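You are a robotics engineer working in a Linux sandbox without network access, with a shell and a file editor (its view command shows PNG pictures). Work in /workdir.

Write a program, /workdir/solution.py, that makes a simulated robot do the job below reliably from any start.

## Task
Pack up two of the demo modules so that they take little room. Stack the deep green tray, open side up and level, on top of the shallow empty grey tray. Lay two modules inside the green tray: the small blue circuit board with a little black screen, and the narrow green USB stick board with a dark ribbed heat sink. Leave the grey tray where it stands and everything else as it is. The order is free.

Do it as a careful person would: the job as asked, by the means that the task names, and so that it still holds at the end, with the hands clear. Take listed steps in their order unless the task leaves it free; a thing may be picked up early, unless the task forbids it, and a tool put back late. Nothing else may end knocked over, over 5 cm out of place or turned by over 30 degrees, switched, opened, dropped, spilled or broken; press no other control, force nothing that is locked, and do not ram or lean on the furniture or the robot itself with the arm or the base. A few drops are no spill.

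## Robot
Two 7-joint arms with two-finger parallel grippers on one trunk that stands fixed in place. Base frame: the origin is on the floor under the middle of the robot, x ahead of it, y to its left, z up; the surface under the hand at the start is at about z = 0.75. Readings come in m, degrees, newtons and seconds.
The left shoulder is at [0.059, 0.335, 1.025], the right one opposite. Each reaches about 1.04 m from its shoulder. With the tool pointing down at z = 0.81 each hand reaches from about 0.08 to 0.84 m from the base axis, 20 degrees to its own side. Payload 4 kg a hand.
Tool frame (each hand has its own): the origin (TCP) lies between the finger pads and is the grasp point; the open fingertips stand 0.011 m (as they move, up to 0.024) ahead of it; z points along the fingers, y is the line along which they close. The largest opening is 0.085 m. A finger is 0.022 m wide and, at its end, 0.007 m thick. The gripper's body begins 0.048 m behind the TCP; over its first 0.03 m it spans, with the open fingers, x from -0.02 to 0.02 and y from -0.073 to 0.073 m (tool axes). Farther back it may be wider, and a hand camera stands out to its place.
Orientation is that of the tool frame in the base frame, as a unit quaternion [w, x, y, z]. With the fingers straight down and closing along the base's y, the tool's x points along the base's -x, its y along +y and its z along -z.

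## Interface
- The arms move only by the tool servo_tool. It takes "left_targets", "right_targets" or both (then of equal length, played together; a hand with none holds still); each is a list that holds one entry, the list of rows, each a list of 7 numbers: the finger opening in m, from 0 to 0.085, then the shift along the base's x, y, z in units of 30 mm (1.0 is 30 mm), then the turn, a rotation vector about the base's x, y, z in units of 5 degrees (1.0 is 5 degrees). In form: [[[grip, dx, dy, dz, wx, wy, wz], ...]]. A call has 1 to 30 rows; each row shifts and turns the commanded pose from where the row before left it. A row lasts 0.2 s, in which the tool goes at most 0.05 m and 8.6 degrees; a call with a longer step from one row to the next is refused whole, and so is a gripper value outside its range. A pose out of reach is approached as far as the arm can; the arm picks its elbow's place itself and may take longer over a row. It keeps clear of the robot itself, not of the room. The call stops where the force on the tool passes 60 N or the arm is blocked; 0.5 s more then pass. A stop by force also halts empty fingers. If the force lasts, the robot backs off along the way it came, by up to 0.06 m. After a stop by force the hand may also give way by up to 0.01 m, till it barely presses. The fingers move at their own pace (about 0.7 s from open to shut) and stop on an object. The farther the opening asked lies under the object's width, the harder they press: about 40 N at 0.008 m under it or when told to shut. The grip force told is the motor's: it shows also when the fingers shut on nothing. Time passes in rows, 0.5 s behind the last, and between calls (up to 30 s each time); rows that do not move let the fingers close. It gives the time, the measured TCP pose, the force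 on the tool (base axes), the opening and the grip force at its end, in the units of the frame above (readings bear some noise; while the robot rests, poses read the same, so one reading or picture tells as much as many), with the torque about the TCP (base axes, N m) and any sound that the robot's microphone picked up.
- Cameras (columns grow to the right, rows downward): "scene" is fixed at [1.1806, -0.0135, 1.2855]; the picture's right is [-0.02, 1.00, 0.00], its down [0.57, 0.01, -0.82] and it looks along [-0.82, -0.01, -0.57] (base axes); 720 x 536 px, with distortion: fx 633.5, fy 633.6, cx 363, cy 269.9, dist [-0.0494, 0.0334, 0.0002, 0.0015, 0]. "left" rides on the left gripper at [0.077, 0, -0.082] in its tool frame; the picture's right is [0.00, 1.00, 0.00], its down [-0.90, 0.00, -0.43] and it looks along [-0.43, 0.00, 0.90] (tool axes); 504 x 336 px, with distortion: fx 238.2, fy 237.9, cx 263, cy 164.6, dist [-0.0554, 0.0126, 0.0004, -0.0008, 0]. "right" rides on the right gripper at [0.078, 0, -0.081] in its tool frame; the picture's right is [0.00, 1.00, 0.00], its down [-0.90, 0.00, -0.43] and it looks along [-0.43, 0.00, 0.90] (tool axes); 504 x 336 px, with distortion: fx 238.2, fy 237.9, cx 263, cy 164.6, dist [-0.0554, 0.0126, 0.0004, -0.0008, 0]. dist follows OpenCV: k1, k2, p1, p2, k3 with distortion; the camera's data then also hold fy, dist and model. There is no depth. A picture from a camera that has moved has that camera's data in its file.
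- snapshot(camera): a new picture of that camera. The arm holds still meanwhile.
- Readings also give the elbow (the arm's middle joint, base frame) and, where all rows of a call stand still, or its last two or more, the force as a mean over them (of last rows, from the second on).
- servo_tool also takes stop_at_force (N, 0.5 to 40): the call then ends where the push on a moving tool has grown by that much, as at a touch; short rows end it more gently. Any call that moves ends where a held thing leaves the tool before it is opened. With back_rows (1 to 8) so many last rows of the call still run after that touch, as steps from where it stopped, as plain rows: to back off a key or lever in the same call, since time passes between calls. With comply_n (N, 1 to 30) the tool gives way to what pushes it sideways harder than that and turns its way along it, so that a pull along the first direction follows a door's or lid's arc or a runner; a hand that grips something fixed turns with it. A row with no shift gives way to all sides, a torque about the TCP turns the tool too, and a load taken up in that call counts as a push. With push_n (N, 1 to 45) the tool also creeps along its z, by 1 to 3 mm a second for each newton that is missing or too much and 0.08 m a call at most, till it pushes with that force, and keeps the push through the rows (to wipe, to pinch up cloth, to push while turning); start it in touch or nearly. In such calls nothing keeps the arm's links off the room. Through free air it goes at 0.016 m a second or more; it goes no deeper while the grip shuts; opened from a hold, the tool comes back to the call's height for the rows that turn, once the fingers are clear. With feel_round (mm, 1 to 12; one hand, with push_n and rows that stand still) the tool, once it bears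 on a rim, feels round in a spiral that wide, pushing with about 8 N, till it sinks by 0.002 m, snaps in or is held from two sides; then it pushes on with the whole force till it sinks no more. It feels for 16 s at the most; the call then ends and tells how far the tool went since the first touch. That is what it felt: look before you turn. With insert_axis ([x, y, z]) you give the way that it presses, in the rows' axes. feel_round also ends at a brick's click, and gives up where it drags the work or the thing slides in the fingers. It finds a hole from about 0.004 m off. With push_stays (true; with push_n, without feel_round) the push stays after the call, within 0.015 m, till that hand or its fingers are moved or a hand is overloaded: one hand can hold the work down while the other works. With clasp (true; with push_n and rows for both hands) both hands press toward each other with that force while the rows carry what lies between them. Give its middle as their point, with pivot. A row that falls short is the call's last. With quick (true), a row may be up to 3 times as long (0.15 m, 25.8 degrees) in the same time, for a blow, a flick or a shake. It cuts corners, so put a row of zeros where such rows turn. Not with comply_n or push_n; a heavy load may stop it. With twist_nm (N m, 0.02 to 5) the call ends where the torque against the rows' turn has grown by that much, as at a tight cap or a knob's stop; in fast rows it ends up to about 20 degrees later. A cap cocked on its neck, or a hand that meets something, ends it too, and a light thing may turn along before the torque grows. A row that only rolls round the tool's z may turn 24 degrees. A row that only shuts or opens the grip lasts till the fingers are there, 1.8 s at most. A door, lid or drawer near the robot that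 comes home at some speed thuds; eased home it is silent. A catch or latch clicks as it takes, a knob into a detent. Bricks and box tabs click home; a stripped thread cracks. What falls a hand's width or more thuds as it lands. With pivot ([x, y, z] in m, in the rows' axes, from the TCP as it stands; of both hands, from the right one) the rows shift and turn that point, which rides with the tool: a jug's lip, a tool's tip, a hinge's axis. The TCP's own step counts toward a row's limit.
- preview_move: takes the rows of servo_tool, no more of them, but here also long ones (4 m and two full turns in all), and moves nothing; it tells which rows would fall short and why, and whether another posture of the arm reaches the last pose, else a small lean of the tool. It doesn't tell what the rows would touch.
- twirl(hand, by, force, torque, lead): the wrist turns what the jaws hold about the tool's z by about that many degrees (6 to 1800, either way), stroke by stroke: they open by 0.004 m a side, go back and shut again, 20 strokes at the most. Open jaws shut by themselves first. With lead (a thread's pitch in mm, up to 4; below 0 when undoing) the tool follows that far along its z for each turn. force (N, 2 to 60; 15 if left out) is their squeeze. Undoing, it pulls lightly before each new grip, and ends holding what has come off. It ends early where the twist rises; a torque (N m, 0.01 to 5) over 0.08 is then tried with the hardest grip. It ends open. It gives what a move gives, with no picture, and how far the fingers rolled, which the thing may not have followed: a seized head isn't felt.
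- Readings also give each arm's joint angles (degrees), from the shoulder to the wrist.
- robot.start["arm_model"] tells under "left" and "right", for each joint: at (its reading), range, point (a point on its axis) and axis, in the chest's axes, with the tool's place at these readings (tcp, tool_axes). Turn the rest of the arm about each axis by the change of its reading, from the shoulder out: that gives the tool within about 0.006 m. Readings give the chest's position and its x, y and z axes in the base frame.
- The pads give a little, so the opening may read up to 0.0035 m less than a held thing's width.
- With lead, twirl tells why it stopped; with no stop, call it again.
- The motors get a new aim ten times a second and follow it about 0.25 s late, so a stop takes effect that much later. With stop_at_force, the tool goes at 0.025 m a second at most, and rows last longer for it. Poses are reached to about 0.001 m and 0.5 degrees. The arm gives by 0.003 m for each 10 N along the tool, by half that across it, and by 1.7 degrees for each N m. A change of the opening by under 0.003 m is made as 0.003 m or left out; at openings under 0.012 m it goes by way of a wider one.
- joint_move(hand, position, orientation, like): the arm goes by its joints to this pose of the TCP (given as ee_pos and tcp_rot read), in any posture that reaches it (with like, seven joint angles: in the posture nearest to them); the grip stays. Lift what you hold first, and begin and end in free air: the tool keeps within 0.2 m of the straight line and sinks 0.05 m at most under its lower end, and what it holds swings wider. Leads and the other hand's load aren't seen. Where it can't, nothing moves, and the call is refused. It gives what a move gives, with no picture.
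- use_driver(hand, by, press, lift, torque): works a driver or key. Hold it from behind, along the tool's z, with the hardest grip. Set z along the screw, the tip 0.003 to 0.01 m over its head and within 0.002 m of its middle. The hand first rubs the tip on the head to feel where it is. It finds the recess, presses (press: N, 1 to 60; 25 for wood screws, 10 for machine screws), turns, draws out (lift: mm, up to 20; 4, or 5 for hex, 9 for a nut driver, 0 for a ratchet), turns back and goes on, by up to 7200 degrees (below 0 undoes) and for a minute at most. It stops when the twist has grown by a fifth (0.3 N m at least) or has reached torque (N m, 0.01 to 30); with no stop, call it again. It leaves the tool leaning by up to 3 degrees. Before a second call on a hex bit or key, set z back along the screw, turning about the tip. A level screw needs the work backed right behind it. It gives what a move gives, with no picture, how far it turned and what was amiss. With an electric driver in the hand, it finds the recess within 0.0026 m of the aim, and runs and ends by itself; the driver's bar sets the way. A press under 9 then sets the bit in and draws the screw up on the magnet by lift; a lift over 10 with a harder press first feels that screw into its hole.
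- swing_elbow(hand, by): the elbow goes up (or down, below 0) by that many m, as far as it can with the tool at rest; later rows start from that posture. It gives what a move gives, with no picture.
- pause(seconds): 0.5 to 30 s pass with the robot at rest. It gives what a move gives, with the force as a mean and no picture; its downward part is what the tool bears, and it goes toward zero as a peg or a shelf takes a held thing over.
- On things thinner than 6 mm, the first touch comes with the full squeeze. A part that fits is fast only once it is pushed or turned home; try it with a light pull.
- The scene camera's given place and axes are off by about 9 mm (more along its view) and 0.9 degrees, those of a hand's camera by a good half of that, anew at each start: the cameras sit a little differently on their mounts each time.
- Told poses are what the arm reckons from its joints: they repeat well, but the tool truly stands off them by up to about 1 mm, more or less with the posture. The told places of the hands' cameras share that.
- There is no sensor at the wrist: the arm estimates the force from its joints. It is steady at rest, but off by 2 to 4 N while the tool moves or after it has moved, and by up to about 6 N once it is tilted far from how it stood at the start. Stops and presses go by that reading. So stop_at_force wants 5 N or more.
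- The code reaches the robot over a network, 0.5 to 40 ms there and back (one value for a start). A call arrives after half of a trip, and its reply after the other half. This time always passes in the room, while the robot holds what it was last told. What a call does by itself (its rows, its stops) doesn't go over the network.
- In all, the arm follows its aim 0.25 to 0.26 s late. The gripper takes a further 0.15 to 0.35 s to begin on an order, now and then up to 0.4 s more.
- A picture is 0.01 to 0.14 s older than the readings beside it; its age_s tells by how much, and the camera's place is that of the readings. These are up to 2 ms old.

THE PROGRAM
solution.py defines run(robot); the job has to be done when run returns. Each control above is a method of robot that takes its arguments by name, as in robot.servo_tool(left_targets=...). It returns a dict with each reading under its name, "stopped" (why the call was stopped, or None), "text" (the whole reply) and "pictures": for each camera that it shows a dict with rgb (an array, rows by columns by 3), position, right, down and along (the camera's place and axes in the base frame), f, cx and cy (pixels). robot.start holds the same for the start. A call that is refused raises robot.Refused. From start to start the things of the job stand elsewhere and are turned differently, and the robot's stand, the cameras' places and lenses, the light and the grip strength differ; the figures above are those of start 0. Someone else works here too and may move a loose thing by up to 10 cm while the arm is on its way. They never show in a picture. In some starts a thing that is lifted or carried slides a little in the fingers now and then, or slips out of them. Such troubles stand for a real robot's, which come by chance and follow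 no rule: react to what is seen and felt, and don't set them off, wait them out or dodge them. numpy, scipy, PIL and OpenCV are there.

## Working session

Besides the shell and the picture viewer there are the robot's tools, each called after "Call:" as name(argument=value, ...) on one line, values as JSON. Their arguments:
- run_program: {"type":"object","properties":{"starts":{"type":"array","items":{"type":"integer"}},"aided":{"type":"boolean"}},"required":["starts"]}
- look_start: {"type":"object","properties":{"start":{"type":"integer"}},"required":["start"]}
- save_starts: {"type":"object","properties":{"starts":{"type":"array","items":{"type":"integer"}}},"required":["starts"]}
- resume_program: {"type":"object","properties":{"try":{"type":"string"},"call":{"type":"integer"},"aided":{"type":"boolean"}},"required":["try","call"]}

Start 0 reads:
t: 0.0
left_ee_pos: [0.5124, 0.1819, 1.0476]
left_tcp_rot: [0.001, -0.001, 1.0, 0.001]
left_ft_force: [0.0, 0.0, 0.0]
left_torque: [0.0, 0.0, 0.0]
left_opening: 0.0852
left_finger_force: 0.1
left_joint angles: [-15.7, 35.8, -63.1, 75.3, 31.6, 87.1, 135.9]
left_elbow: [0.29, 0.4039, 1.3692]
right_ee_pos: [0.488, -0.2402, 1.0492]
right_tcp_rot: [0.001, 0.001, 1.0, 0.0]
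right_ft_force: [0.0, 0.0, 0.0]
right_torque: [0.0, 0.0, 0.0]
right_opening: 0.0852
right_finger_force: 0.1
right_joint angles: [-29.7, 34.5, -72.6, 82.7, 32.8, 86.3, 138.0]
right_elbow: [0.2579, -0.4541, 1.375]
chest position: [0.0, 0.0001, 1.0249]
chest axes: [[1.0, -0.0002, 0.0], [0.0002, 1.0, 0.0], [0.0, 0.0, 1.0]]
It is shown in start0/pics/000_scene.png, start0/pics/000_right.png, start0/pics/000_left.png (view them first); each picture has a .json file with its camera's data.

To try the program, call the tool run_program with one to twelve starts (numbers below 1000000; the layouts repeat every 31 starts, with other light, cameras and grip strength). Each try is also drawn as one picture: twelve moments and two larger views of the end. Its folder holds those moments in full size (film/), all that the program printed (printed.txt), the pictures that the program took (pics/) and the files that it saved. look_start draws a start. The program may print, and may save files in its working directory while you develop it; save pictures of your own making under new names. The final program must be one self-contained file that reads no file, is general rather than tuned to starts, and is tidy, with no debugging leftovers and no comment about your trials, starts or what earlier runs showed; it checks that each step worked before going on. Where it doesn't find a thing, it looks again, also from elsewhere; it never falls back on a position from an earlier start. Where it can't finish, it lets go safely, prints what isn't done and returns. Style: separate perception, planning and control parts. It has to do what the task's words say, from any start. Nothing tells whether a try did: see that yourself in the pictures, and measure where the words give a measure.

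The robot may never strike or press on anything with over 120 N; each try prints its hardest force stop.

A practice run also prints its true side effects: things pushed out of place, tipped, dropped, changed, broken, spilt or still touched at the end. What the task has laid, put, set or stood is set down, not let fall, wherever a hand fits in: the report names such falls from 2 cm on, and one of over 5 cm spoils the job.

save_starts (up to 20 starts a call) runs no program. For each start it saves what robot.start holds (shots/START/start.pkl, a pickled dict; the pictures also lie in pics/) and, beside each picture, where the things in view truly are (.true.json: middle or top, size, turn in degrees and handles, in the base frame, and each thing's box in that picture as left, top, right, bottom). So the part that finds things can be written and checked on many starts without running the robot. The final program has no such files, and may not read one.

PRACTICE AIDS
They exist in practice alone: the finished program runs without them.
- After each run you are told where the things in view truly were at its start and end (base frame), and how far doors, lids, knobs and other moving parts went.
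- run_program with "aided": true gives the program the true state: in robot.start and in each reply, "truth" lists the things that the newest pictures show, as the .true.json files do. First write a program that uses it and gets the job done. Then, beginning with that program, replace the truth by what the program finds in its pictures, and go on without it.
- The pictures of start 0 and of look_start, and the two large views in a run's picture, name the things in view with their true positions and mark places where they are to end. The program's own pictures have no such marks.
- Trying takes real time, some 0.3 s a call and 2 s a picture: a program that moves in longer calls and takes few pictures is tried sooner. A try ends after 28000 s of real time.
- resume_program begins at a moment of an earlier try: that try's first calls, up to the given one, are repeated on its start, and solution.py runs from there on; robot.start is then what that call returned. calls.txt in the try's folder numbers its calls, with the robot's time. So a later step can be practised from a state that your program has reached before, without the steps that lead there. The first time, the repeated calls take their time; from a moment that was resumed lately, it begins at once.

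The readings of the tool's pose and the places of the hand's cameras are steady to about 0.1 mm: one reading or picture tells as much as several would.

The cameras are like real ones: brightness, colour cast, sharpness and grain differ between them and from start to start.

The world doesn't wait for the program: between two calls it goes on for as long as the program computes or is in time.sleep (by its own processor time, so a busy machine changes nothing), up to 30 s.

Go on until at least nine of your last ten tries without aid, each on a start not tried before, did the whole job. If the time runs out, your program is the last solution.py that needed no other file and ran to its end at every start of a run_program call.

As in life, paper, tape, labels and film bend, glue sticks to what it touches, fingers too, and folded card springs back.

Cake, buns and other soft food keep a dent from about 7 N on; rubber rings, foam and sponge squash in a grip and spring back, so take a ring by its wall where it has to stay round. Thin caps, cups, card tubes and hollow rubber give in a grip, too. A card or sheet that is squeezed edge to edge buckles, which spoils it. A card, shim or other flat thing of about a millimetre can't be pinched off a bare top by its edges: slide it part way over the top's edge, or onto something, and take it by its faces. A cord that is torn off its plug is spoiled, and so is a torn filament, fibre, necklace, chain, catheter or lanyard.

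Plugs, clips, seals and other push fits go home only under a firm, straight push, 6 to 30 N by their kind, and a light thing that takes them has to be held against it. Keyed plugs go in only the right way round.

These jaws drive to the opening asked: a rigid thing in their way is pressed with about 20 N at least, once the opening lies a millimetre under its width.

```bash
cd /workdir; ls -laR . | head -50; cat start0/pics/*.json; nproc; free -g; python3 -c "import cv2, scipy, numpy; print(cv2.__version__, scipy.__version__, numpy.__version__)"; pip list 2>/dev/null
```

```text
.:
total 16
drwxr-xr-x  4 agent agent 4096 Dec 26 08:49 .
drwxr-xr-x 22 root  root  4096 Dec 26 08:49 ..
drwxr-xr-x  2 agent agent 4096 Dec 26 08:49 pics
drwxr-xr-x  3 agent agent 4096 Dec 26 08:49 start0

./pics:
total 8
drwxr-xr-x 2 agent agent 4096 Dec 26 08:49 .
drwxr-xr-x 4 agent agent 4096 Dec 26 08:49 ..

./start0:
total 12
drwxr-xr-x 3 agent agent 4096 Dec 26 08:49 .
drwxr-xr-x 4 agent agent 4096 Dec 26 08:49 ..
drwxr-xr-x 2 agent agent 4096 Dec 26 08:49 pics

./start0/pics:
total 1004
drwxr-xr-x 2 agent agent   4096 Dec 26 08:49 .
drwxr-xr-x 3 agent agent   4096 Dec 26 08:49 ..
-rw-r--r-- 1 agent agent    273 Jan  1  1970 000_left.json
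-rw-r--r-- 1 agent agent 249089 Jan  1  1970 000_left.png
-rw-r--r-- 1 agent agent    274 Jan  1  1970 000_right.json
-rw-r--r-- 1 agent agent 260599 Jan  1  1970 000_right.png
-rw-r--r-- 1 agent agent    274 Jan  1  1970 000_scene.json
-rw-r--r-- 1 agent agent 495454 Jan  1  1970 000_scene.png
{"position": [0.4361, 0.1821, 1.129], "right": [-0.0017, 1.0, 0.0015], "down": [0.9025, 0.0009, 0.4308], "along": [0.4308, 0.0021, -0.9025], "f": 238.2, "cx": 263.0, "cy": 164.6, "fy": 237.9, "dist": [-0.0554, 0.0126, 0.0004, -0.0008, 0], "model": "radial", "age_s": 0.039}{"position": [0.4091, -0.2408, 1.1298], "right": [0.0014, 1.0, 0.001], "down": [0.9026, -0.0016, 0.4305], "along": [0.4305, 0.0004, -0.9026], "f": 238.2, "cx": 263.0, "cy": 164.6, "fy": 237.9, "dist": [-0.0554, 0.0126, 0.0004, -0.0008, 0], "model": "radial", "age_s": 0.039}{"position": [1.1806, -0.0135, 1.2855], "right": [-0.0176, 0.9998, 0.0], "down": [0.5685, 0.01, -0.8226], "along": [-0.8225, -0.0144, -0.5686], "f": 633.5, "cx": 363.0, "cy": 269.9, "fy": 633.6, "dist": [-0.0494, 0.0334, 0.0002, 0.0015, 0], "model": "radial", "age_s": 0.04}2
               total        used        free      shared  buff/cache   available
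Mem:               3           0           3           0           0           3
Swap:              0           0           0
4.12.0 1.16.1 2.3.5
```

View /workdir/start0/pics/000_scene.png

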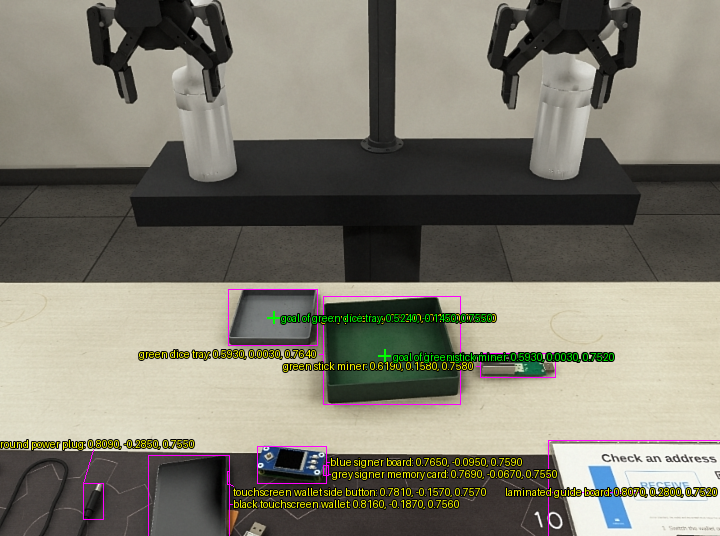

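View /workdir/start0/pics/000_right.png

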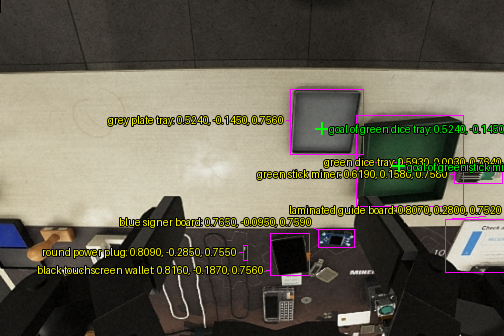

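View /workdir/start0/pics/000_left.png

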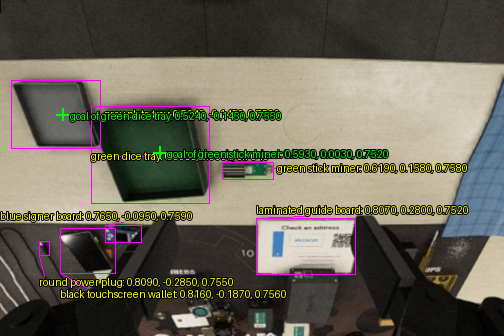

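Call:
save_starts(starts=[0,1,2,3,4,5,6,7,8,9,10,11,12,13,14,15,16,17,18,19])

```text
shots/0: start.pkl, pics/000_scene.true.json, pics/000_right.true.json, pics/000_left.true.json
shots/1: start.pkl, pics/000_scene.true.json, pics/000_right.true.json, pics/000_left.true.json
shots/2: start.pkl, pics/000_scene.true.json, pics/000_right.true.json, pics/000_left.true.json
shots/3: start.pkl, pics/000_scene.true.json, pics/000_right.true.json, pics/000_left.true.json
shots/4: start.pkl, pics/000_scene.true.json, pics/000_right.true.json, pics/000_left.true.json
shots/5: start.pkl, pics/000_scene.true.json, pics/000_right.true.json, pics/000_left.true.json
shots/6: start.pkl, pics/000_scene.true.json, pics/000_right.true.json, pics/000_left.true.json
shots/7: start.pkl, pics/000_scene.true.json, pics/000_right.true.json, pics/000_left.true.json
shots/8: start.pkl, pics/000_scene.true.json, pics/000_right.true.json, pics/000_left.true.json
shots/9: start.pkl, pics/000_scene.true.json, pics/000_right.true.json, pics/000_left.true.json
shots/10: start.pkl, pics/000_scene.true.json, pics/000_right.true.json, pics/000_left.true.json
shots/11: start.pkl, pics/000_scene.true.json, pics/000_right.true.json, pics/000_left.true.json
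shots/12: start.pkl, pics/000_scene.true.json, pics/000_right.true.json, pics/000_left.true.json
shots/13: start.pkl, pics/000_scene.true.json, pics/000_right.true.json, pics/000_left.true.json
shots/14: start.pkl, pics/000_scene.true.json, pics/000_right.true.json, pics/000_left.true.json
shots/15: start.pkl, pics/000_scene.true.json, pics/000_right.true.json, pics/000_left.true.json
shots/16: start.pkl, pics/000_scene.true.json, pics/000_right.true.json, pics/000_left.true.json
shots/17: start.pkl, pics/000_scene.true.json, pics/000_right.true.json, pics/000_left.true.json
shots/18: start.pkl, pics/000_scene.true.json, pics/000_right.true.json, pics/000_left.true.json
shots/19: start.pkl, pics/000_scene.true.json, pics/000_right.true.json, pics/000_left.true.json
```

```bash
cd /workdir; ls shots/0 shots/0/pics; cat shots/0/pics/000_scene.true.json; echo; cat shots/0/pics/000_right.true.json; echo; python3 -c "
import pickle
d=pickle.load(open('shots/0/start.pkl','rb'))
for k,v in d.items():
    if k=='pictures':
        for c,p in v.items(): print(c,{a:(b if a!='rgb' else b.shape) for a,b in p.items()})
    else: print(k,repr(v))
"
```

```text
shots/0:
pics
start.pkl

shots/0/pics:
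000_left.json
000_left.png
000_left.true.json
000_right.json
000_right.png
000_right.true.json
000_scene.json
000_scene.png
000_scene.true.json
{"time_s": 0.0, "things": [{"name": "green dice tray", "centre": [0.593, 0.003, 0.764], "size": [0.15, 0.15, 0.028], "yaw": -175.0, "tilt": 0, "foot_top_z": [0.75, 0.778], "box": [323, 296, 460, 404]}, {"name": "grey plate tray", "centre": [0.524, -0.145, 0.756], "size": [0.104, 0.104, 0.012], "yaw": -90.0, "tilt": 0, "foot_top_z": [0.75, 0.762], "box": [228, 289, 317, 345]}, {"name": "blue signer board", "centre": [0.765, -0.095, 0.759], "size": [0.066, 0.029, 0.016], "yaw": -98.0, "tilt": 0, "foot_top_z": [0.751, 0.767], "box": [257, 446, 326, 483]}, {"name": "green dice tray", "top": [0.593, 0.003, 0.752], "size": [0.144, 0.144], "yaw": -85.0}, {"name": "green stick miner", "centre": [0.619, 0.158, 0.758], "size": [0.026, 0.017, 0.086], "yaw": 0.0, "tilt": 90, "foot_top_z": [0.75, 0.767], "box": [480, 353, 555, 377]}, {"name": "touchscreen wallet side button", "centre": [0.781, -0.157, 0.757], "handles": [[0.781, -0.157, 0.757]], "moves": "slides", "axis": [0.19, -0.98, 0.0], "now": -0.0, "shut_open": [0.0, 0.0], "box": [227, 471, 229, 484]}, {"name": "laminated guide board", "centre": [0.807, 0.28, 0.752], "size": [0.155, 0.217, 0.002], "yaw": 180.0, "tilt": 0, "foot_top_z": [0.751, 0.752], "box": [548, 440, 730, 546]}, {"name": "round power plug", "centre": [0.809, -0.285, 0.755], "size": [0.009, 0.009, 0.037], "yaw": 90.0, "tilt": 90, "foot_top_z": [0.751, 0.76], "box": [83, 483, 103, 519]}, {"name": "grey signer memory card", "centre": [0.769, -0.067, 0.755], "size": [0.011, 0.001, 0.015], "yaw": 172.0, "tilt": 90, "foot_top_z": [0.755, 0.756], "box": [323, 465, 328, 475]}, {"name": "black touchscreen wallet", "centre": [0.816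, -0.187, 0.756], "size": [0.109, 0.069, 0.011], "yaw": -169.0, "tilt": 0, "foot_top_z": [0.751, 0.762], "box": [148, 455, 229, 546]}]}
{"time_s": 0.0, "things": [{"name": "green dice tray", "centre": [0.593, 0.003, 0.764], "size": [0.15, 0.15, 0.028], "yaw": -175.0, "tilt": 0, "foot_top_z": [0.75, 0.778], "box": [356, 115, 463, 206]}, {"name": "grey plate tray", "centre": [0.524, -0.145, 0.756], "size": [0.104, 0.104, 0.012], "yaw": -90.0, "tilt": 0, "foot_top_z": [0.75, 0.762], "box": [290, 89, 363, 154]}, {"name": "blue signer board", "centre": [0.765, -0.095, 0.759], "size": [0.066, 0.029, 0.016], "yaw": -98.0, "tilt": 0, "foot_top_z": [0.751, 0.767], "box": [318, 229, 354, 247]}, {"name": "green dice tray", "top": [0.593, 0.003, 0.752], "size": [0.144, 0.144], "yaw": -85.0}, {"name": "green stick miner", "centre": [0.619, 0.158, 0.758], "size": [0.026, 0.017, 0.086], "yaw": 0.0, "tilt": 90, "foot_top_z": [0.75, 0.767], "box": [454, 168, 502, 183]}, {"name": "touchscreen wallet side button", "centre": [0.781, -0.157, 0.757], "handles": [[0.781, -0.157, 0.757]], "moves": "slides", "axis": [0.19, -0.98, 0.0], "now": -0.0, "shut_open": [0.0, 0.0]}, {"name": "laminated guide board", "centre": [0.807, 0.28, 0.752], "size": [0.155, 0.217, 0.002], "yaw": 180.0, "tilt": 0, "foot_top_z": [0.751, 0.752], "box": [445, 219, 526, 272]}, {"name": "round power plug", "centre": [0.809, -0.285, 0.755], "size": [0.009, 0.009, 0.037], "yaw": 90.0, "tilt": 90, "foot_top_z": [0.751, 0.76], "box": [243, 245, 247, 260]}, {"name": "grey signer memory card", "centre": [0.769, -0.067, 0.755], "size": [0.011, 0.001, 0.015], "yaw": 172.0, "tilt": 90, "foot_top_z": [0.755, 0.756]}, {"name": "black touchscreen wallet", "centre": [0.816, -0.187, 0.756], "size": [0.109, 0.069, 0.011], "yaw": -169.0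, "tilt": 0, "foot_top_z": [0.751, 0.762], "box": [270, 233, 309, 275]}]}
stopped None
text 't: 0.0\nleft_ee_pos: [0.5124, 0.1819, 1.0476]\nleft_tcp_rot: [0.001, -0.001, 1.0, 0.001]\nleft_ft_force: [0.0, 0.0, 0.0]\nleft_torque: [0.0, 0.0, 0.0]\nleft_opening: 0.0852\nleft_finger_force: 0.1\nleft_joint angles: [-15.7, 35.8, -63.1, 75.3, 31.6, 87.1, 135.9]\nleft_elbow: [0.29, 0.4039, 1.3692]\nright_ee_pos: [0.488, -0.2402, 1.0492]\nright_tcp_rot: [0.001, 0.001, 1.0, 0.0]\nright_ft_force: [0.0, 0.0, 0.0]\nright_torque: [0.0, 0.0, 0.0]\nright_opening: 0.0852\nright_finger_force: 0.1\nright_joint angles: [-29.7, 34.5, -72.6, 82.7, 32.8, 86.3, 138.0]\nright_elbow: [0.2579, -0.4541, 1.375]\nchest position: [0.0, 0.0001, 1.0249]\nchest axes: [[1.0, -0.0002, 0.0], [0.0002, 1.0, 0.0], [0.0, 0.0, 1.0]]'
t 0.0
left_ee_pos [0.5124, 0.1819, 1.0476]
left_tcp_rot [0.001, -0.001, 1.0, 0.001]
left_ft_force [0.0, 0.0, 0.0]
left_torque [0.0, 0.0, 0.0]
left_opening 0.0852
left_finger_force 0.1
left_joint angles [-15.7, 35.8, -63.1, 75.3, 31.6, 87.1, 135.9]
left_elbow [0.29, 0.4039, 1.3692]
right_ee_pos [0.488, -0.2402, 1.0492]
right_tcp_rot [0.001, 0.001, 1.0, 0.0]
right_ft_force [0.0, 0.0, 0.0]
right_torque [0.0, 0.0, 0.0]
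right_opening 0.0852
right_finger_force 0.1
right_joint angles [-29.7, 34.5, -72.6, 82.7, 32.8, 86.3, 138.0]
right_elbow [0.2579, -0.4541, 1.375]
chest position [0.0, 0.0001, 1.0249]
chest axes [[1.0, -0.0002, 0.0], [0.0002, 1.0, 0.0], [0.0, 0.0, 1.0]]
scene {'position': array([ 1.1806, -0.0135,  1.2855]), 'right': array([-0.0176,  0.9998,  0.    ]), 'down': array([ 0.5685,  0.01  , -0.8226]), 'along': array([-0.8225, -0.0144, -0.5686]), 'f': 633.5, 'cx': 363.0, 'cy': 269.9, 'fy': 633.6, 'dist': array([-0.0494,  0.0334,  0.0002,  0.0015,  0.    ]), 'model': 'radial', 'age_s': 0.04, 'rgb': (536, 720, 3)}
right {'position': array([ 0.4091, -0.2408,  1.1298]), 'right': array([0.0014, 1.    , 0.001 ]), 'down': array([ 0.9026, -0.0016,  0.4305]), 'along': array([ 4.305e-01,  4.000e-04, -9.026e-01]), 'f': 238.2, 'cx': 263.0, 'cy': 164.6, 'fy': 237.9, 'dist': array([-0.0554,  0.0126,  0.0004, -0.0008,  0.    ]), 'model': 'radial', 'age_s': 0.039, 'rgb': (336, 504, 3)}
left {'position': array([0.4361, 0.1821, 1.129 ]), 'right': array([-0.0017,  1.    ,  0.0015]), 'down': array([9.025e-01, 9.000e-04, 4.308e-01]), 'along': array([ 0.4308,  0.0021, -0.9025]), 'f': 238.2, 'cx': 263.0, 'cy': 164.6, 'fy': 237.9, 'dist': array([-0.0554,  0.0126,  0.0004, -0.0008,  0.    ]), 'model': 'radial', 'age_s': 0.039, 'rgb': (336, 504, 3)}
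arm_model {'left': {'at': [-15.74, 35.79, -63.08, 75.31, 31.57, 87.11, 135.91], 'range': [[-175.0, 175.0], [-126.0, 126.0], [-175.0, 175.0], [2.0, 145.0], [-175.0, 175.0], [-117.0, 117.0], [-175.0, 175.0]], 'point': [[0.06, 0.33, -0.1284], [0.0585, 0.3352, 0.0], [0.1752, 0.3747, 0.1706], [0.29, 0.404, 0.3446], [0.4361, 0.2555, 0.3374], [0.5121, 0.1819, 0.3321], [0.5122, 0.1819, 0.1646]], 'axis': [[0.0, 0.0, -1.0], [-0.2713, 0.9625, 0.0], [0.5629, 0.1587, 0.8111], [0.5733, 0.632, -0.5215], [0.7187, -0.6935, -0.0504], [0.6945, 0.7195, 0.0016], [0.0011, 0.0011, -1.0]], 'slides': [False, False, False, False, False, False, False], 'tcp': [0.5124, 0.1821, 0.0226], 'tool_axes': [[-1.0, -0.0017, -0.0011], [-0.0017, 1.0, 0.0011], [0.0011, 0.0011, -1.0]]}, 'right': {'at': [-29.68, 34.48, -72.65, 82.75, 32.82, 86.31, 138.01], 'range': [[-175.0, 175.0], [-126.0, 126.0], [-175.0, 175.0], [2.0, 145.0], [-175.0, 175.0], [-117.0, 117.0], [-175.0, 175.0]], 'point': [[0.06, -0.33, -0.1284], [0.0573, -0.3347, 0.0], [0.1576, -0.3992, 0.1734], [0.2577, -0.454, 0.3503], [0.4091, -0.311, 0.3405], [0.4877, -0.2403, 0.3338], [0.4878, -0.2401, 0.1664]], 'axis': [[0.0, 0.0, 1.0], [0.4952, 0.8688, 0.0], [-0.4918, 0.2803, -0.8244], [-0.5359, 0.6488, 0.5403], [-0.7429, -0.6664, 0.0634], [-0.6678, 0.7444, -0.0008], [-0.0012, -0.0001, 1.0]], 'slides': [False, False, False, False, False, False, False], 'tcp': [0.488, -0.2401, 0.0243], 'tool_axes': [[-1.0, 0.0017, -0.0012], [0.0017, 1.0, 0.0001], [0.0012, 0.0001, -1.0]]}}
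```

Call:
save_starts(starts=[20,21,22,23,24,25,26,27,28,29,30])

```text
shots/20: start.pkl, pics/000_scene.true.json, pics/000_right.true.json, pics/000_left.true.json
shots/21: start.pkl, pics/000_scene.true.json, pics/000_right.true.json, pics/000_left.true.json
shots/22: start.pkl, pics/000_scene.true.json, pics/000_right.true.json, pics/000_left.true.json
shots/23: start.pkl, pics/000_scene.true.json, pics/000_right.true.json, pics/000_left.true.json
shots/24: start.pkl, pics/000_scene.true.json, pics/000_right.true.json, pics/000_left.true.json
shots/25: start.pkl, pics/000_scene.true.json, pics/000_right.true.json, pics/000_left.true.json
shots/26: start.pkl, pics/000_scene.true.json, pics/000_right.true.json, pics/000_left.true.json
shots/27: start.pkl, pics/000_scene.true.json, pics/000_right.true.json, pics/000_left.true.json
shots/28: start.pkl, pics/000_scene.true.json, pics/000_right.true.json, pics/000_left.true.json
shots/29: start.pkl, pics/000_scene.true.json, pics/000_right.true.json, pics/000_left.true.json
shots/30: start.pkl, pics/000_scene.true.json, pics/000_right.true.json, pics/000_left.true.json
```

```bash
cd /workdir; mkdir -p dev; cat > dev/list.py <<'E'
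import json,glob,pickle,sys
for s in range(31):
    th={}
    for c in ['scene','left','right']:
        for t in json.load(open(f'shots/{s}/pics/000_{c}.true.json'))['things']:
            if 'centre' in t: th.setdefault(t['name'],t); th[t['name']].setdefault('seen',[]).append(c[0]) if 'box' in t else None
    d=pickle.load(open(f'shots/{s}/start.pkl','rb'))
    print(s,d['left_ee_pos'],d['right_ee_pos'],d['chest position'])
    for n in ['green dice tray','grey plate tray','blue signer board','green stick miner']:
        t=th.get(n)
        print('   ',n,(t['centre'],t['size'],t['yaw'],t['tilt'],t['foot_top_z'],t.get('seen')) if t else None)
    print('    others',[n for n in th if n not in ['green dice tray','grey plate tray','blue signer board','green stick miner']])
E
python3 dev/list.py
```

```text
0 [0.5124, 0.1819, 1.0476] [0.488, -0.2402, 1.0492] [0.0, 0.0001, 1.0249]
    green dice tray ([0.593, 0.003, 0.764], [0.15, 0.15, 0.028], -175.0, 0, [0.75, 0.778], ['s', 'l', 'r'])
    grey plate tray ([0.524, -0.145, 0.756], [0.104, 0.104, 0.012], -90.0, 0, [0.75, 0.762], ['s', 'l', 'r'])
    blue signer board ([0.765, -0.095, 0.759], [0.066, 0.029, 0.016], -98.0, 0, [0.751, 0.767], ['s', 'l', 'r'])
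    green stick miner ([0.619, 0.158, 0.758], [0.026, 0.017, 0.086], 0.0, 90, [0.75, 0.767], ['s', 'l', 'r'])
    others ['touchscreen wallet side button', 'laminated guide board', 'round power plug', 'grey signer memory card', 'black touchscreen wallet']
1 [0.5102, 0.187, 1.0514] [0.5196, -0.3515, 1.0021] [0.0002, 0.0, 1.0249]
    green dice tray ([0.642, -0.027, 0.764], [0.15, 0.15, 0.028], 55.0, 0, [0.75, 0.778], ['s', 'l', 'r'])
    grey plate tray ([0.602, -0.355, 0.756], [0.104, 0.104, 0.012], -21.0, 0, [0.75, 0.762], ['s', 'l', 'r'])
    blue signer board ([0.866, -0.063, 0.759], [0.066, 0.029, 0.016], 16.0, 0, [0.751, 0.767], ['s', 'l'])
    green stick miner ([0.669, 0.158, 0.758], [0.026, 0.017, 0.086], 0.0, 90, [0.75, 0.767], ['s', 'l'])
    others ['round power plug', 'white charging plug']
2 [0.5196, 0.1585, 0.9928] [0.5635, -0.2947, 0.9639] [-0.0002, -0.0001, 1.0248]
    green dice tray ([0.571, -0.083, 0.764], [0.15, 0.15, 0.028], 27.0, 0, [0.75, 0.778], ['s', 'l', 'r'])
    grey plate tray ([0.58, -0.326, 0.756], [0.104, 0.104, 0.012], 165.0, 0, [0.75, 0.762], ['s', 'r'])
    blue signer board ([0.838, 0.097, 0.759], [0.066, 0.029, 0.016], -76.0, 0, [0.751, 0.767], ['s', 'l', 'r'])
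    green stick miner ([0.669, 0.258, 0.758], [0.026, 0.017, 0.086], 0.0, 90, [0.75, 0.767], ['s', 'l'])
    others ['white charging plug', 'round power plug', 'chip card reader', 'grey signer memory card', 'spray bottle trigger', 'touchscreen wallet side button', 'rubber stamp', 'black touchscreen wallet', 'spray bottle', 'orange opening pick']
3 [0.4263, 0.1714, 1.0605] [0.4932, -0.2284, 1.024] [-0.0001, -0.0, 1.0249]
    green dice tray ([0.612, 0.006, 0.764], [0.15, 0.15, 0.028], 79.0, 0, [0.75, 0.778], ['s', 'l', 'r'])
    grey plate tray ([0.497, -0.218, 0.756], [0.104, 0.104, 0.012], -120.0, 0, [0.75, 0.762], ['s', 'l', 'r'])
    blue signer board ([0.76, 0.024, 0.759], [0.066, 0.029, 0.016], 84.0, 0, [0.751, 0.767], ['s', 'l', 'r'])
    green stick miner ([0.619, 0.208, 0.758], [0.026, 0.017, 0.086], 0.0, 90, [0.75, 0.767], ['s', 'l', 'r'])
    others ['round power plug', 'black touchscreen wallet', 'orange opening pick']
4 [0.5146, 0.1738, 1.001] [0.5156, -0.1714, 0.9675] [-0.0001, 0.0001, 1.0249]
    green dice tray ([0.585, 0.0, 0.764], [0.15, 0.15, 0.028], 5.0, 0, [0.75, 0.778], ['s', 'l', 'r'])
    grey plate tray ([0.713, -0.29, 0.756], [0.104, 0.104, 0.012], -48.0, 0, [0.75, 0.762], ['s', 'l', 'r'])
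    blue signer board ([0.822, 0.137, 0.759], [0.066, 0.029, 0.016], -173.0, 0, [0.751, 0.767], ['s', 'l', 'r'])
    green stick miner ([0.669, 0.158, 0.758], [0.026, 0.017, 0.086], 0.0, 90, [0.75, 0.767], ['s', 'l', 'r'])
    others ['black touchscreen wallet', 'orange opening pick', 'round power plug', 'laminated guide board']
5 [0.5294, 0.3367, 0.9801] [0.5087, -0.1909, 1.0031] [0.0001, 0.0001, 1.0247]
    green dice tray ([0.568, 0.023, 0.764], [0.15, 0.15, 0.028], 172.0, 0, [0.75, 0.778], ['s', 'l', 'r'])
    grey plate tray ([0.567, -0.218, 0.756], [0.104, 0.104, 0.012], -138.0, 0, [0.75, 0.762], ['s', 'r'])
    blue signer board ([0.855, 0.208, 0.759], [0.066, 0.029, 0.016], 165.0, 0, [0.751, 0.767], ['s', 'l', 'r'])
    green stick miner ([0.669, 0.258, 0.758], [0.026, 0.017, 0.086], 0.0, 90, [0.75, 0.767], ['s', 'l', 'r'])
    others ['laminated guide board', 'round power plug', 'black touchscreen wallet']
6 [0.4797, 0.2554, 1.0181] [0.5718, -0.2569, 0.9663] [-0.0001, 0.0002, 1.0249]
    green dice tray ([0.657, 0.086, 0.764], [0.15, 0.15, 0.028], 128.0, 0, [0.75, 0.778], ['s', 'l', 'r'])
    grey plate tray ([0.711, -0.216, 0.756], [0.104, 0.104, 0.012], -119.0, 0, [0.75, 0.762], ['s', 'l', 'r'])
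    blue signer board ([0.864, 0.099, 0.759], [0.066, 0.029, 0.016], 102.0, 0, [0.751, 0.767], ['s', 'l', 'r'])
    green stick miner ([0.719, 0.258, 0.758], [0.026, 0.017, 0.086], 0.0, 90, [0.75, 0.767], ['s', 'l'])
    others ['round power plug', 'white charging plug', 'black touchscreen wallet', 'chip card reader']
7 [0.4891, 0.2374, 0.9952] [0.5275, -0.13, 0.9607] [-0.0, -0.0, 1.0248]
    green dice tray ([0.603, 0.024, 0.764], [0.15, 0.15, 0.028], 97.0, 0, [0.75, 0.778], ['s', 'l', 'r'])
    grey plate tray ([0.637, -0.145, 0.756], [0.104, 0.104, 0.012], 155.0, 0, [0.75, 0.762], ['s', 'l', 'r'])
    blue signer board ([0.779, 0.117, 0.759], [0.066, 0.029, 0.016], 177.0, 0, [0.751, 0.767], ['s', 'l', 'r'])
    green stick miner ([0.619, 0.208, 0.758], [0.026, 0.017, 0.086], 0.0, 90, [0.75, 0.767], ['s', 'l', 'r'])
    others ['touchscreen wallet side button', 'black touchscreen wallet', 'round power plug', 'orange opening pick', 'clear usb dongle', 'laminated guide board', 'grey signer memory card', 'oblong blank backup plate', 'handwritten note card']
8 [0.5336, 0.3122, 1.0161] [0.5212, -0.1531, 1.0172] [-0.0, 0.0001, 1.0249]
    green dice tray ([0.557, 0.036, 0.764], [0.15, 0.15, 0.028], 4.0, 0, [0.75, 0.778], ['s', 'l', 'r'])
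    grey plate tray ([0.553, -0.264, 0.756], [0.104, 0.104, 0.012], 6.0, 0, [0.75, 0.762], ['s', 'r'])
    blue signer board ([0.855, 0.216, 0.759], [0.066, 0.029, 0.016], -108.0, 0, [0.751, 0.767], ['s', 'l', 'r'])
    green stick miner ([0.669, 0.258, 0.758], [0.026, 0.017, 0.086], 0.0, 90, [0.75, 0.767], ['s', 'l', 'r'])
    others ['laminated guide board', 'round power plug', 'black touchscreen wallet']
9 [0.5234, 0.1472, 1.03] [0.4809, -0.2537, 1.0339] [-0.0001, 0.0003, 1.0247]
    green dice tray ([0.689, -0.037, 0.764], [0.15, 0.15, 0.028], -30.0, 0, [0.75, 0.778], ['s', 'l', 'r'])
    grey plate tray ([0.687, -0.46, 0.756], [0.104, 0.104, 0.012], 9.0, 0, [0.75, 0.762], ['s', 'r'])
    blue signer board ([0.895, 0.012, 0.759], [0.066, 0.029, 0.016], -151.0, 0, [0.751, 0.767], ['s', 'l', 'r'])
    green stick miner ([0.719, 0.158, 0.758], [0.026, 0.017, 0.086], 0.0, 90, [0.75, 0.767], ['s', 'l', 'r'])
    others []
10 [0.4995, 0.2136, 1.0098] [0.5085, -0.1936, 0.9726] [0.0, 0.0001, 1.0249]
    green dice tray ([0.587, -0.093, 0.764], [0.15, 0.15, 0.028], 3.0, 0, [0.75, 0.778], ['s', 'l', 'r'])
    grey plate tray ([0.498, -0.352, 0.756], [0.104, 0.104, 0.012], 163.0, 0, [0.75, 0.762], ['s', 'r'])
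    blue signer board ([0.815, 0.172, 0.759], [0.066, 0.029, 0.016], -155.0, 0, [0.751, 0.767], ['s', 'l', 'r'])
    green stick miner ([0.619, 0.208, 0.758], [0.026, 0.017, 0.086], 0.0, 90, [0.75, 0.767], ['s', 'l', 'r'])
    others ['round power plug', 'black touchscreen wallet', 'orange opening pick', 'laminated guide board', 'clear usb dongle']
11 [0.5249, 0.343, 1.0148] [0.5293, -0.1207, 1.0237] [0.0001, 0.0, 1.0248]
    green dice tray ([0.643, 0.049, 0.764], [0.15, 0.15, 0.028], -110.0, 0, [0.75, 0.778], ['s', 'l', 'r'])
    grey plate tray ([0.581, -0.248, 0.756], [0.104, 0.104, 0.012], 150.0, 0, [0.75, 0.762], ['s', 'r'])
    blue signer board ([0.824, 0.22, 0.759], [0.066, 0.029, 0.016], -105.0, 0, [0.751, 0.767], ['s', 'l', 'r'])
    green stick miner ([0.669, 0.258, 0.758], [0.026, 0.017, 0.086], 0.0, 90, [0.75, 0.767], ['s', 'l', 'r'])
    others ['laminated guide board', 'round power plug', 'black touchscreen wallet', 'orange opening pick']
12 [0.5378, 0.3222, 0.9737] [0.5373, -0.0808, 0.9818] [-0.0001, -0.0, 1.0247]
    green dice tray ([0.655, 0.082, 0.764], [0.15, 0.15, 0.028], -11.0, 0, [0.75, 0.778], ['s', 'l', 'r'])
    grey plate tray ([0.552, -0.087, 0.756], [0.104, 0.104, 0.012], 10.0, 0, [0.75, 0.762], ['s', 'l', 'r'])
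    blue signer board ([0.805, 0.232, 0.759], [0.066, 0.029, 0.016], 159.0, 0, [0.751, 0.767], ['s', 'l', 'r'])
    green stick miner ([0.619, 0.258, 0.758], [0.026, 0.017, 0.086], 0.0, 90, [0.75, 0.767], ['s', 'l', 'r'])
    others ['laminated guide board', 'black touchscreen wallet', 'round power plug', 'orange opening pick', 'clear usb dongle', 'oblong blank backup plate', 'handwritten note card', 'steel punching block']
13 [0.5106, 0.1863, 0.9745] [0.5089, -0.1916, 1.0045] [0.0001, 0.0001, 1.0248]
    green dice tray ([0.689, -0.015, 0.764], [0.15, 0.15, 0.028], 50.0, 0, [0.75, 0.778], ['s', 'l', 'r'])
    grey plate tray ([0.726, -0.267, 0.756], [0.104, 0.104, 0.012], -87.0, 0, [0.75, 0.762], ['s', 'l', 'r'])
    blue signer board ([0.866, 0.129, 0.759], [0.066, 0.029, 0.016], 74.0, 0, [0.751, 0.767], ['s', 'l'])
    green stick miner ([0.669, 0.158, 0.758], [0.026, 0.017, 0.086], 0.0, 90, [0.75, 0.767], ['s', 'l', 'r'])
    others ['laminated guide board', 'black touchscreen wallet', 'round power plug', 'orange opening pick']
14 [0.5229, 0.1484, 1.0067] [0.4576, -0.2933, 1.0636] [0.0001, 0.0001, 1.0248]
    green dice tray ([0.621, -0.078, 0.764], [0.15, 0.15, 0.028], -19.0, 0, [0.75, 0.778], ['s', 'l', 'r'])
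    grey plate tray ([0.655, -0.326, 0.756], [0.104, 0.104, 0.012], 62.0, 0, [0.75, 0.762], ['s', 'l', 'r'])
    blue signer board ([0.825, -0.069, 0.759], [0.066, 0.029, 0.016], 80.0, 0, [0.751, 0.767], ['s', 'r'])
    green stick miner ([0.669, 0.158, 0.758], [0.026, 0.017, 0.086], 0.0, 90, [0.75, 0.767], ['s', 'l', 'r'])
    others ['laminated guide board']
15 [0.5303, 0.1176, 1.0171] [0.4982, -0.2997, 1.0322] [0.0001, -0.0001, 1.0248]
    green dice tray ([0.506, -0.044, 0.764], [0.15, 0.15, 0.028], 6.0, 0, [0.75, 0.778], ['s', 'l', 'r'])
    grey plate tray ([0.564, -0.336, 0.756], [0.104, 0.104, 0.012], 110.0, 0, [0.75, 0.762], ['s', 'l', 'r'])
    blue signer board ([0.814, 0.018, 0.759], [0.066, 0.029, 0.016], -86.0, 0, [0.751, 0.767], ['s', 'l', 'r'])
    green stick miner ([0.619, 0.158, 0.758], [0.026, 0.017, 0.086], 0.0, 90, [0.75, 0.767], ['s', 'l', 'r'])
    others ['grey signer memory card', 'laminated guide board', 'round power plug', 'black touchscreen wallet']
16 [0.4935, 0.2272, 1.0372] [0.5148, -0.1731, 1.0434] [-0.0, 0.0, 1.0249]
    green dice tray ([0.588, -0.058, 0.764], [0.15, 0.15, 0.028], 120.0, 0, [0.75, 0.778], ['s', 'l', 'r'])
    grey plate tray ([0.659, -0.309, 0.756], [0.104, 0.104, 0.012], -108.0, 0, [0.75, 0.762], ['s', 'l', 'r'])
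    blue signer board ([0.924, 0.179, 0.759], [0.066, 0.029, 0.016], -63.0, 0, [0.751, 0.767], ['s', 'l'])
    green stick miner ([0.619, 0.158, 0.758], [0.026, 0.017, 0.086], 0.0, 90, [0.75, 0.767], ['s', 'l', 'r'])
    others ['black touchscreen wallet', 'orange opening pick', 'round power plug', 'laminated guide board']
17 [0.4996, 0.2139, 1.0484] [0.5257, -0.1373, 0.9545] [-0.0001, -0.0001, 1.0246]
    green dice tray ([0.575, 0.047, 0.764], [0.15, 0.15, 0.028], 175.0, 0, [0.75, 0.778], ['s', 'l', 'r'])
    grey plate tray ([0.566, -0.168, 0.756], [0.104, 0.104, 0.012], -45.0, 0, [0.75, 0.762], ['s', 'l', 'r'])
    blue signer board ([0.933, 0.2, 0.759], [0.066, 0.029, 0.016], 169.0, 0, [0.751, 0.767], ['s', 'l'])
    green stick miner ([0.669, 0.208, 0.758], [0.026, 0.017, 0.086], 0.0, 90, [0.75, 0.767], ['s', 'l', 'r'])
    others ['black touchscreen wallet', 'round power plug', 'orange opening pick', 'clear usb dongle']
18 [0.5449, 0.3096, 0.9646] [0.506, -0.1985, 1.0098] [0.0001, -0.0002, 1.0248]
    green dice tray ([0.59, 0.017, 0.764], [0.15, 0.15, 0.028], -33.0, 0, [0.75, 0.778], ['s', 'l', 'r'])
    grey plate tray ([0.616, -0.215, 0.756], [0.104, 0.104, 0.012], 55.0, 0, [0.75, 0.762], ['s', 'r'])
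    blue signer board ([0.816, 0.054, 0.759], [0.066, 0.029, 0.016], 131.0, 0, [0.751, 0.767], ['s'])
    green stick miner ([0.619, 0.258, 0.758], [0.026, 0.017, 0.086], 0.0, 90, [0.75, 0.767], ['s', 'l', 'r'])
    others ['laminated guide board', 'round power plug', 'black touchscreen wallet', 'steel punching block', 'orange opening pick', 'white charging plug', 'grey node computer']
19 [0.5294, 0.1219, 1.022] [0.5587, -0.3794, 1.0175] [0.0, 0.0001, 1.0246]
    green dice tray ([0.604, -0.135, 0.764], [0.15, 0.15, 0.028], -54.0, 0, [0.75, 0.778], ['s', 'l', 'r'])
    grey plate tray ([0.555, -0.332, 0.756], [0.104, 0.104, 0.012], -174.0, 0, [0.75, 0.762], ['s', 'l', 'r'])
    blue signer board ([0.843, -0.076, 0.759], [0.066, 0.029, 0.016], 77.0, 0, [0.751, 0.767], ['s', 'l', 'r'])
    green stick miner ([0.669, 0.158, 0.758], [0.026, 0.017, 0.086], 0.0, 90, [0.75, 0.767], ['s', 'l'])
    others ['round power plug', 'white charging plug', 'chip card reader', 'black touchscreen wallet']
20 [0.5656, 0.2696, 0.9608] [0.5146, -0.1747, 0.9657] [-0.0001, 0.0001, 1.0248]
    green dice tray ([0.63, 0.028, 0.764], [0.15, 0.15, 0.028], -3.0, 0, [0.75, 0.778], ['s', 'l', 'r'])
    grey plate tray ([0.65, -0.302, 0.756], [0.104, 0.104, 0.012], -164.0, 0, [0.75, 0.762], ['s', 'r'])
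    blue signer board ([0.785, 0.102, 0.759], [0.066, 0.029, 0.016], 42.0, 0, [0.751, 0.767], ['s', 'r'])
    green stick miner ([0.619, 0.208, 0.758], [0.026, 0.017, 0.086], 0.0, 90, [0.75, 0.767], ['s', 'l', 'r'])
    others ['laminated guide board', 'round power plug', 'black touchscreen wallet', 'orange opening pick', 'steel punching block', 'clear usb dongle', 'grey node computer', 'centre punch tip', 'handwritten note card', 'oblong blank backup plate', 'white charging plug']
21 [0.5435, 0.3136, 0.9934] [0.5083, -0.1921, 0.9871] [0.0, 0.0, 1.0249]
    green dice tray ([0.704, 0.021, 0.764], [0.15, 0.15, 0.028], -134.0, 0, [0.75, 0.778], ['s', 'l', 'r'])
    grey plate tray ([0.755, -0.302, 0.756], [0.104, 0.104, 0.012], 113.0, 0, [0.75, 0.762], ['s', 'r'])
    blue signer board ([0.902, 0.128, 0.759], [0.066, 0.029, 0.016], 81.0, 0, [0.751, 0.767], ['s', 'l'])
    green stick miner ([0.719, 0.258, 0.758], [0.026, 0.017, 0.086], 0.0, 90, [0.75, 0.767], ['s', 'l', 'r'])
    others ['laminated guide board']
22 [0.4932, 0.2286, 0.9849] [0.4975, -0.2185, 0.9845] [0.0001, 0.0001, 1.0248]
    green dice tray ([0.606, -0.145, 0.764], [0.15, 0.15, 0.028], 7.0, 0, [0.75, 0.778], ['s', 'l', 'r'])
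    grey plate tray ([0.552, -0.328, 0.756], [0.104, 0.104, 0.012], 2.0, 0, [0.75, 0.762], ['s', 'r'])
    blue signer board ([0.856, 0.162, 0.759], [0.066, 0.029, 0.016], 113.0, 0, [0.751, 0.767], ['s', 'l'])
    green stick miner ([0.669, 0.208, 0.758], [0.026, 0.017, 0.086], 0.0, 90, [0.75, 0.767], ['s', 'l', 'r'])
    others ['round power plug', 'black touchscreen wallet', 'laminated guide board']
23 [0.5047, 0.2005, 0.9858] [0.4782, -0.2596, 0.9969] [0.0, 0.0001, 1.0248]
    green dice tray ([0.58, -0.009, 0.764], [0.15, 0.15, 0.028], -44.0, 0, [0.75, 0.778], ['s', 'l', 'r'])
    grey plate tray ([0.609, -0.404, 0.756], [0.104, 0.104, 0.012], -9.0, 0, [0.75, 0.762], ['s', 'r'])
    blue signer board ([0.767, 0.095, 0.759], [0.066, 0.029, 0.016], 127.0, 0, [0.751, 0.767], ['s', 'l', 'r'])
    green stick miner ([0.619, 0.208, 0.758], [0.026, 0.017, 0.086], 0.0, 90, [0.75, 0.767], ['s', 'l', 'r'])
    others ['laminated guide board', 'round power plug', 'black touchscreen wallet', 'white charging plug']
24 [0.4885, 0.2373, 1.0341] [0.5109, -0.1839, 1.0223] [0.0, -0.0, 1.0247]
    green dice tray ([0.591, -0.067, 0.764], [0.15, 0.15, 0.028], 84.0, 0, [0.75, 0.778], ['s', 'l', 'r'])
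    grey plate tray ([0.565, -0.349, 0.756], [0.104, 0.104, 0.012], 80.0, 0, [0.75, 0.762], ['s', 'r'])
    blue signer board ([0.813, 0.106, 0.759], [0.066, 0.029, 0.016], -88.0, 0, [0.751, 0.767], ['s', 'l', 'r'])
    green stick miner ([0.669, 0.208, 0.758], [0.026, 0.017, 0.086], 0.0, 90, [0.75, 0.767], ['s', 'l', 'r'])
    others ['round power plug', 'black touchscreen wallet']
25 [0.4935, 0.2272, 1.0524] [0.4942, -0.2258, 0.9949] [0.0002, 0.0, 1.0249]
    green dice tray ([0.625, -0.003, 0.764], [0.15, 0.15, 0.028], 78.0, 0, [0.75, 0.778], ['s', 'l', 'r'])
    grey plate tray ([0.619, -0.29, 0.756], [0.104, 0.104, 0.012], -145.0, 0, [0.75, 0.762], ['s', 'l', 'r'])
    blue signer board ([0.892, 0.058, 0.759], [0.066, 0.029, 0.016], 92.0, 0, [0.751, 0.767], ['s', 'l'])
    green stick miner ([0.669, 0.208, 0.758], [0.026, 0.017, 0.086], 0.0, 90, [0.75, 0.767], ['s', 'l', 'r'])
    others ['round power plug']
26 [0.5118, 0.1826, 1.0304] [0.5237, -0.2402, 1.021] [-0.0001, -0.0001, 1.0247]
    green dice tray ([0.746, -0.072, 0.764], [0.15, 0.15, 0.028], 3.0, 0, [0.75, 0.778], ['s', 'l', 'r'])
    grey plate tray ([0.586, -0.362, 0.756], [0.104, 0.104, 0.012], 94.0, 0, [0.75, 0.762], ['s', 'r'])
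    blue signer board ([0.88, 0.002, 0.759], [0.066, 0.029, 0.016], -14.0, 0, [0.751, 0.767], ['s', 'l'])
    green stick miner ([0.719, 0.158, 0.758], [0.026, 0.017, 0.086], 0.0, 90, [0.75, 0.767], ['s', 'l', 'r'])
    others []
27 [0.5499, 0.236, 0.9717] [0.5449, -0.3102, 0.9599] [0.0001, -0.0001, 1.0249]
    green dice tray ([0.715, -0.133, 0.764], [0.15, 0.15, 0.028], -60.0, 0, [0.75, 0.778], ['s', 'l', 'r'])
    grey plate tray ([0.693, -0.425, 0.756], [0.104, 0.104, 0.012], 106.0, 0, [0.75, 0.762], ['s', 'r'])
    blue signer board ([0.922, 0.134, 0.759], [0.066, 0.029, 0.016], 2.0, 0, [0.751, 0.767], ['s', 'l'])
    green stick miner ([0.719, 0.158, 0.758], [0.026, 0.017, 0.086], 0.0, 90, [0.75, 0.767], ['s', 'l', 'r'])
    others ['round power plug', 'laminated guide board', 'black touchscreen wallet']
28 [0.5248, 0.2352, 0.9985] [0.524, -0.1436, 0.9839] [-0.0001, 0.0, 1.0247]
    green dice tray ([0.717, 0.04, 0.764], [0.15, 0.15, 0.028], 84.0, 0, [0.75, 0.779], ['s', 'l', 'r'])
    grey plate tray ([0.642, -0.247, 0.756], [0.104, 0.104, 0.012], -127.0, 0, [0.75, 0.762], ['s', 'l', 'r'])
    blue signer board ([0.973, 0.238, 0.759], [0.066, 0.029, 0.016], -71.0, 0, [0.751, 0.767], ['s', 'l'])
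    green stick miner ([0.669, 0.208, 0.758], [0.026, 0.017, 0.086], 0.0, 90, [0.75, 0.767], ['s', 'l', 'r'])
    others ['black touchscreen wallet', 'round power plug', 'orange opening pick', 'laminated guide board']
29 [0.4933, 0.2275, 1.0338] [0.4992, -0.2153, 1.0226] [0.0001, -0.0001, 1.0246]
    green dice tray ([0.552, 0.03, 0.764], [0.15, 0.15, 0.028], 80.0, 0, [0.75, 0.778], ['s', 'l', 'r'])
    grey plate tray ([0.644, -0.163, 0.756], [0.104, 0.104, 0.012], -14.0, 0, [0.75, 0.762], ['s', 'l', 'r'])
    blue signer board ([0.846, 0.083, 0.759], [0.066, 0.029, 0.016], -8.0, 0, [0.751, 0.767], ['s', 'l', 'r'])
    green stick miner ([0.669, 0.158, 0.758], [0.026, 0.017, 0.086], 0.0, 90, [0.75, 0.767], ['s', 'l', 'r'])
    others []
30 [0.4004, 0.6024, 0.9988] [0.3754, 0.0271, 1.048] [-0.0001, 0.0001, 1.0247]
    green dice tray ([0.578, 0.316, 0.764], [0.15, 0.15, 0.028], 84.0, 0, [0.75, 0.778], ['s', 'l', 'r'])
    grey plate tray ([0.827, 0.139, 0.756], [0.104, 0.104, 0.012], -172.0, 0, [0.75, 0.762], ['s', 'l', 'r'])
    blue signer board ([0.722, 0.663, 0.759], [0.066, 0.029, 0.016], -123.0, 0, [0.751, 0.767], ['s', 'l'])
    green stick miner ([0.397, 0.62, 0.758], [0.026, 0.017, 0.086], 45.0, 90, [0.75, 0.767], ['s', 'l'])
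    others ['laminated guide board', 'cased miner', 'cased miner fan', 'grey node computer', 'oblong blank backup plate', 'orange opening pick', 'clear usb dongle']
```

```bash
cd /workdir; cat > dev/mont.py <<'E'
import cv2,numpy as np,pickle,sys
def mont(starts,cam,out,cols=3,scale=1):
    ims=[]
    for s in starts:
        d=pickle.load(open(f'shots/{s}/start.pkl','rb'))
        im=cv2.cvtColor(d['pictures'][cam]['rgb'],cv2.COLOR_RGB2BGR)
        im=cv2.resize(im,None,fx=scale,fy=scale,interpolation=cv2.INTER_AREA if scale<1 else cv2.INTER_CUBIC)
        cv2.putText(im,str(s),(5,25),0,0.8,(0,0,255),2); ims.append(im)
    while len(ims)%cols: ims.append(np.zeros_like(ims[0]))
    cv2.imwrite(out,np.vstack([np.hstack(ims[i:i+cols]) for i in range(0,len(ims),cols)]))
if __name__=='__main__':
    mont([1,2,9,16,21,28,30,26,12],'scene','dev/m1.png',3,0.9)
    mont([1,2,9,16,21,28,30,26,12],'left','dev/m2.png',3,1.2)
E
python3 dev/mont.py; python3 -c "
import pickle
for s in range(31):
    p=pickle.load(open(f'shots/{s}/start.pkl','rb'))['pictures']
    print(s,p['scene']['position'],p['scene']['along'],p['scene']['f'],p['left']['f'],p['right']['f'],p['left']['rgb'].shape)
"
```

```text
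0 [ 1.1806 -0.0135  1.2855] [-0.8225 -0.0144 -0.5686] 633.5 238.2 238.2 (336, 504, 3)
1 [1.2258 0.2232 1.3172] [-0.7501 -0.341  -0.5666] 632.1 238.2 238.2 (336, 504, 3)
2 [1.0847 0.4308 1.3739] [-0.6216 -0.4809 -0.6184] 580.6 238.2 238.2 (336, 504, 3)
3 [1.3556 0.4608 1.4989] [-0.7358 -0.4056 -0.5423] 683.4 238.2 238.2 (336, 504, 3)
4 [ 0.8276 -0.6366  1.455 ] [-0.2371  0.6303 -0.7392] 525.5 238.2 238.2 (336, 504, 3)
5 [0.8854 0.4684 1.5641] [-0.3858 -0.4574 -0.8012] 505.0 238.2 238.2 (336, 504, 3)
6 [ 1.1474 -0.1122  1.5178] [-0.6155  0.1474 -0.7742] 630.9 238.2 238.2 (336, 504, 3)
7 [1.0607 0.3981 1.3325] [-0.6305 -0.467  -0.62  ] 622.8 238.2 238.2 (336, 504, 3)
8 [1.3528 0.162  1.8258] [-0.6151 -0.1086 -0.7809] 683.4 238.2 238.2 (336, 504, 3)
9 [ 0.8908 -0.7242  1.4979] [-0.2867  0.5923 -0.753 ] 483.7 238.2 238.2 (336, 504, 3)
10 [ 1.111  -0.5754  1.3117] [-0.6355  0.5723 -0.5183] 560.8 238.2 238.2 (336, 504, 3)
11 [ 1.5784 -0.3093  1.4746] [-0.8238  0.2693 -0.4989] 683.4 238.2 238.2 (336, 504, 3)
12 [0.826  0.4891 1.5505] [-0.3217 -0.492  -0.809 ] 556.0 238.2 238.2 (336, 504, 3)
13 [ 1.1575 -0.4174  1.3656] [-0.6087  0.4646 -0.6432] 578.6 238.2 238.2 (336, 504, 3)
14 [ 0.8928 -0.6793  1.3692] [-0.3631  0.6638 -0.6539] 534.3 238.2 238.2 (336, 504, 3)
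15 [0.7828 0.4273 1.4435] [-0.308  -0.6108 -0.7295] 539.4 238.2 238.2 (336, 504, 3)
16 [1.1177 0.4445 1.395 ] [-0.5625 -0.4838 -0.6705] 512.3 238.2 238.2 (336, 504, 3)
17 [ 1.1267 -0.2151  1.5564] [-0.5569  0.3144 -0.7687] 625.6 238.2 238.2 (336, 504, 3)
18 [ 0.9907 -0.3565  1.4822] [-0.522   0.4021 -0.7522] 558.0 238.2 238.2 (336, 504, 3)
19 [ 1.0582 -0.2065  1.5401] [-0.5547  0.1168 -0.8238] 573.6 238.2 238.2 (336, 504, 3)
20 [ 1.1052 -0.1091  1.5379] [-0.6193  0.0757 -0.7815] 661.2 238.2 238.2 (336, 504, 3)
21 [ 1.3431 -0.752   1.5844] [-0.5492  0.567  -0.6139] 683.4 238.2 238.2 (336, 504, 3)
22 [ 0.8571 -0.5469  1.535 ] [-0.3308  0.5377 -0.7755] 547.0 238.2 238.2 (336, 504, 3)
23 [ 0.9165 -0.7386  1.337 ] [-0.4381  0.6697 -0.5997] 537.4 238.2 238.2 (336, 504, 3)
24 [ 1.1323 -0.3398  1.4409] [-0.6682  0.3269 -0.6683] 632.1 238.2 238.2 (336, 504, 3)
25 [ 0.971  -0.6574  1.3319] [-0.4319  0.6926 -0.5778] 562.2 238.2 238.2 (336, 504, 3)
26 [ 1.2199 -0.2868  1.4475] [-0.6843  0.2092 -0.6985] 652.7 238.2 238.2 (336, 504, 3)
27 [ 1.0961 -0.5705  1.4982] [-0.4641  0.4893 -0.7384] 528.8 238.2 238.2 (336, 504, 3)
28 [0.9057 0.6    1.4613] [-0.2311 -0.6586 -0.7161] 519.2 238.2 238.2 (336, 504, 3)
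29 [ 0.9965 -0.3004  1.4909] [-0.4966  0.3921 -0.7744] 598.5 238.2 238.2 (336, 504, 3)
30 [ 0.7746 -0.189   1.5699] [-0.2798  0.5419 -0.7925] 491.1 238.2 238.2 (336, 504, 3)
```

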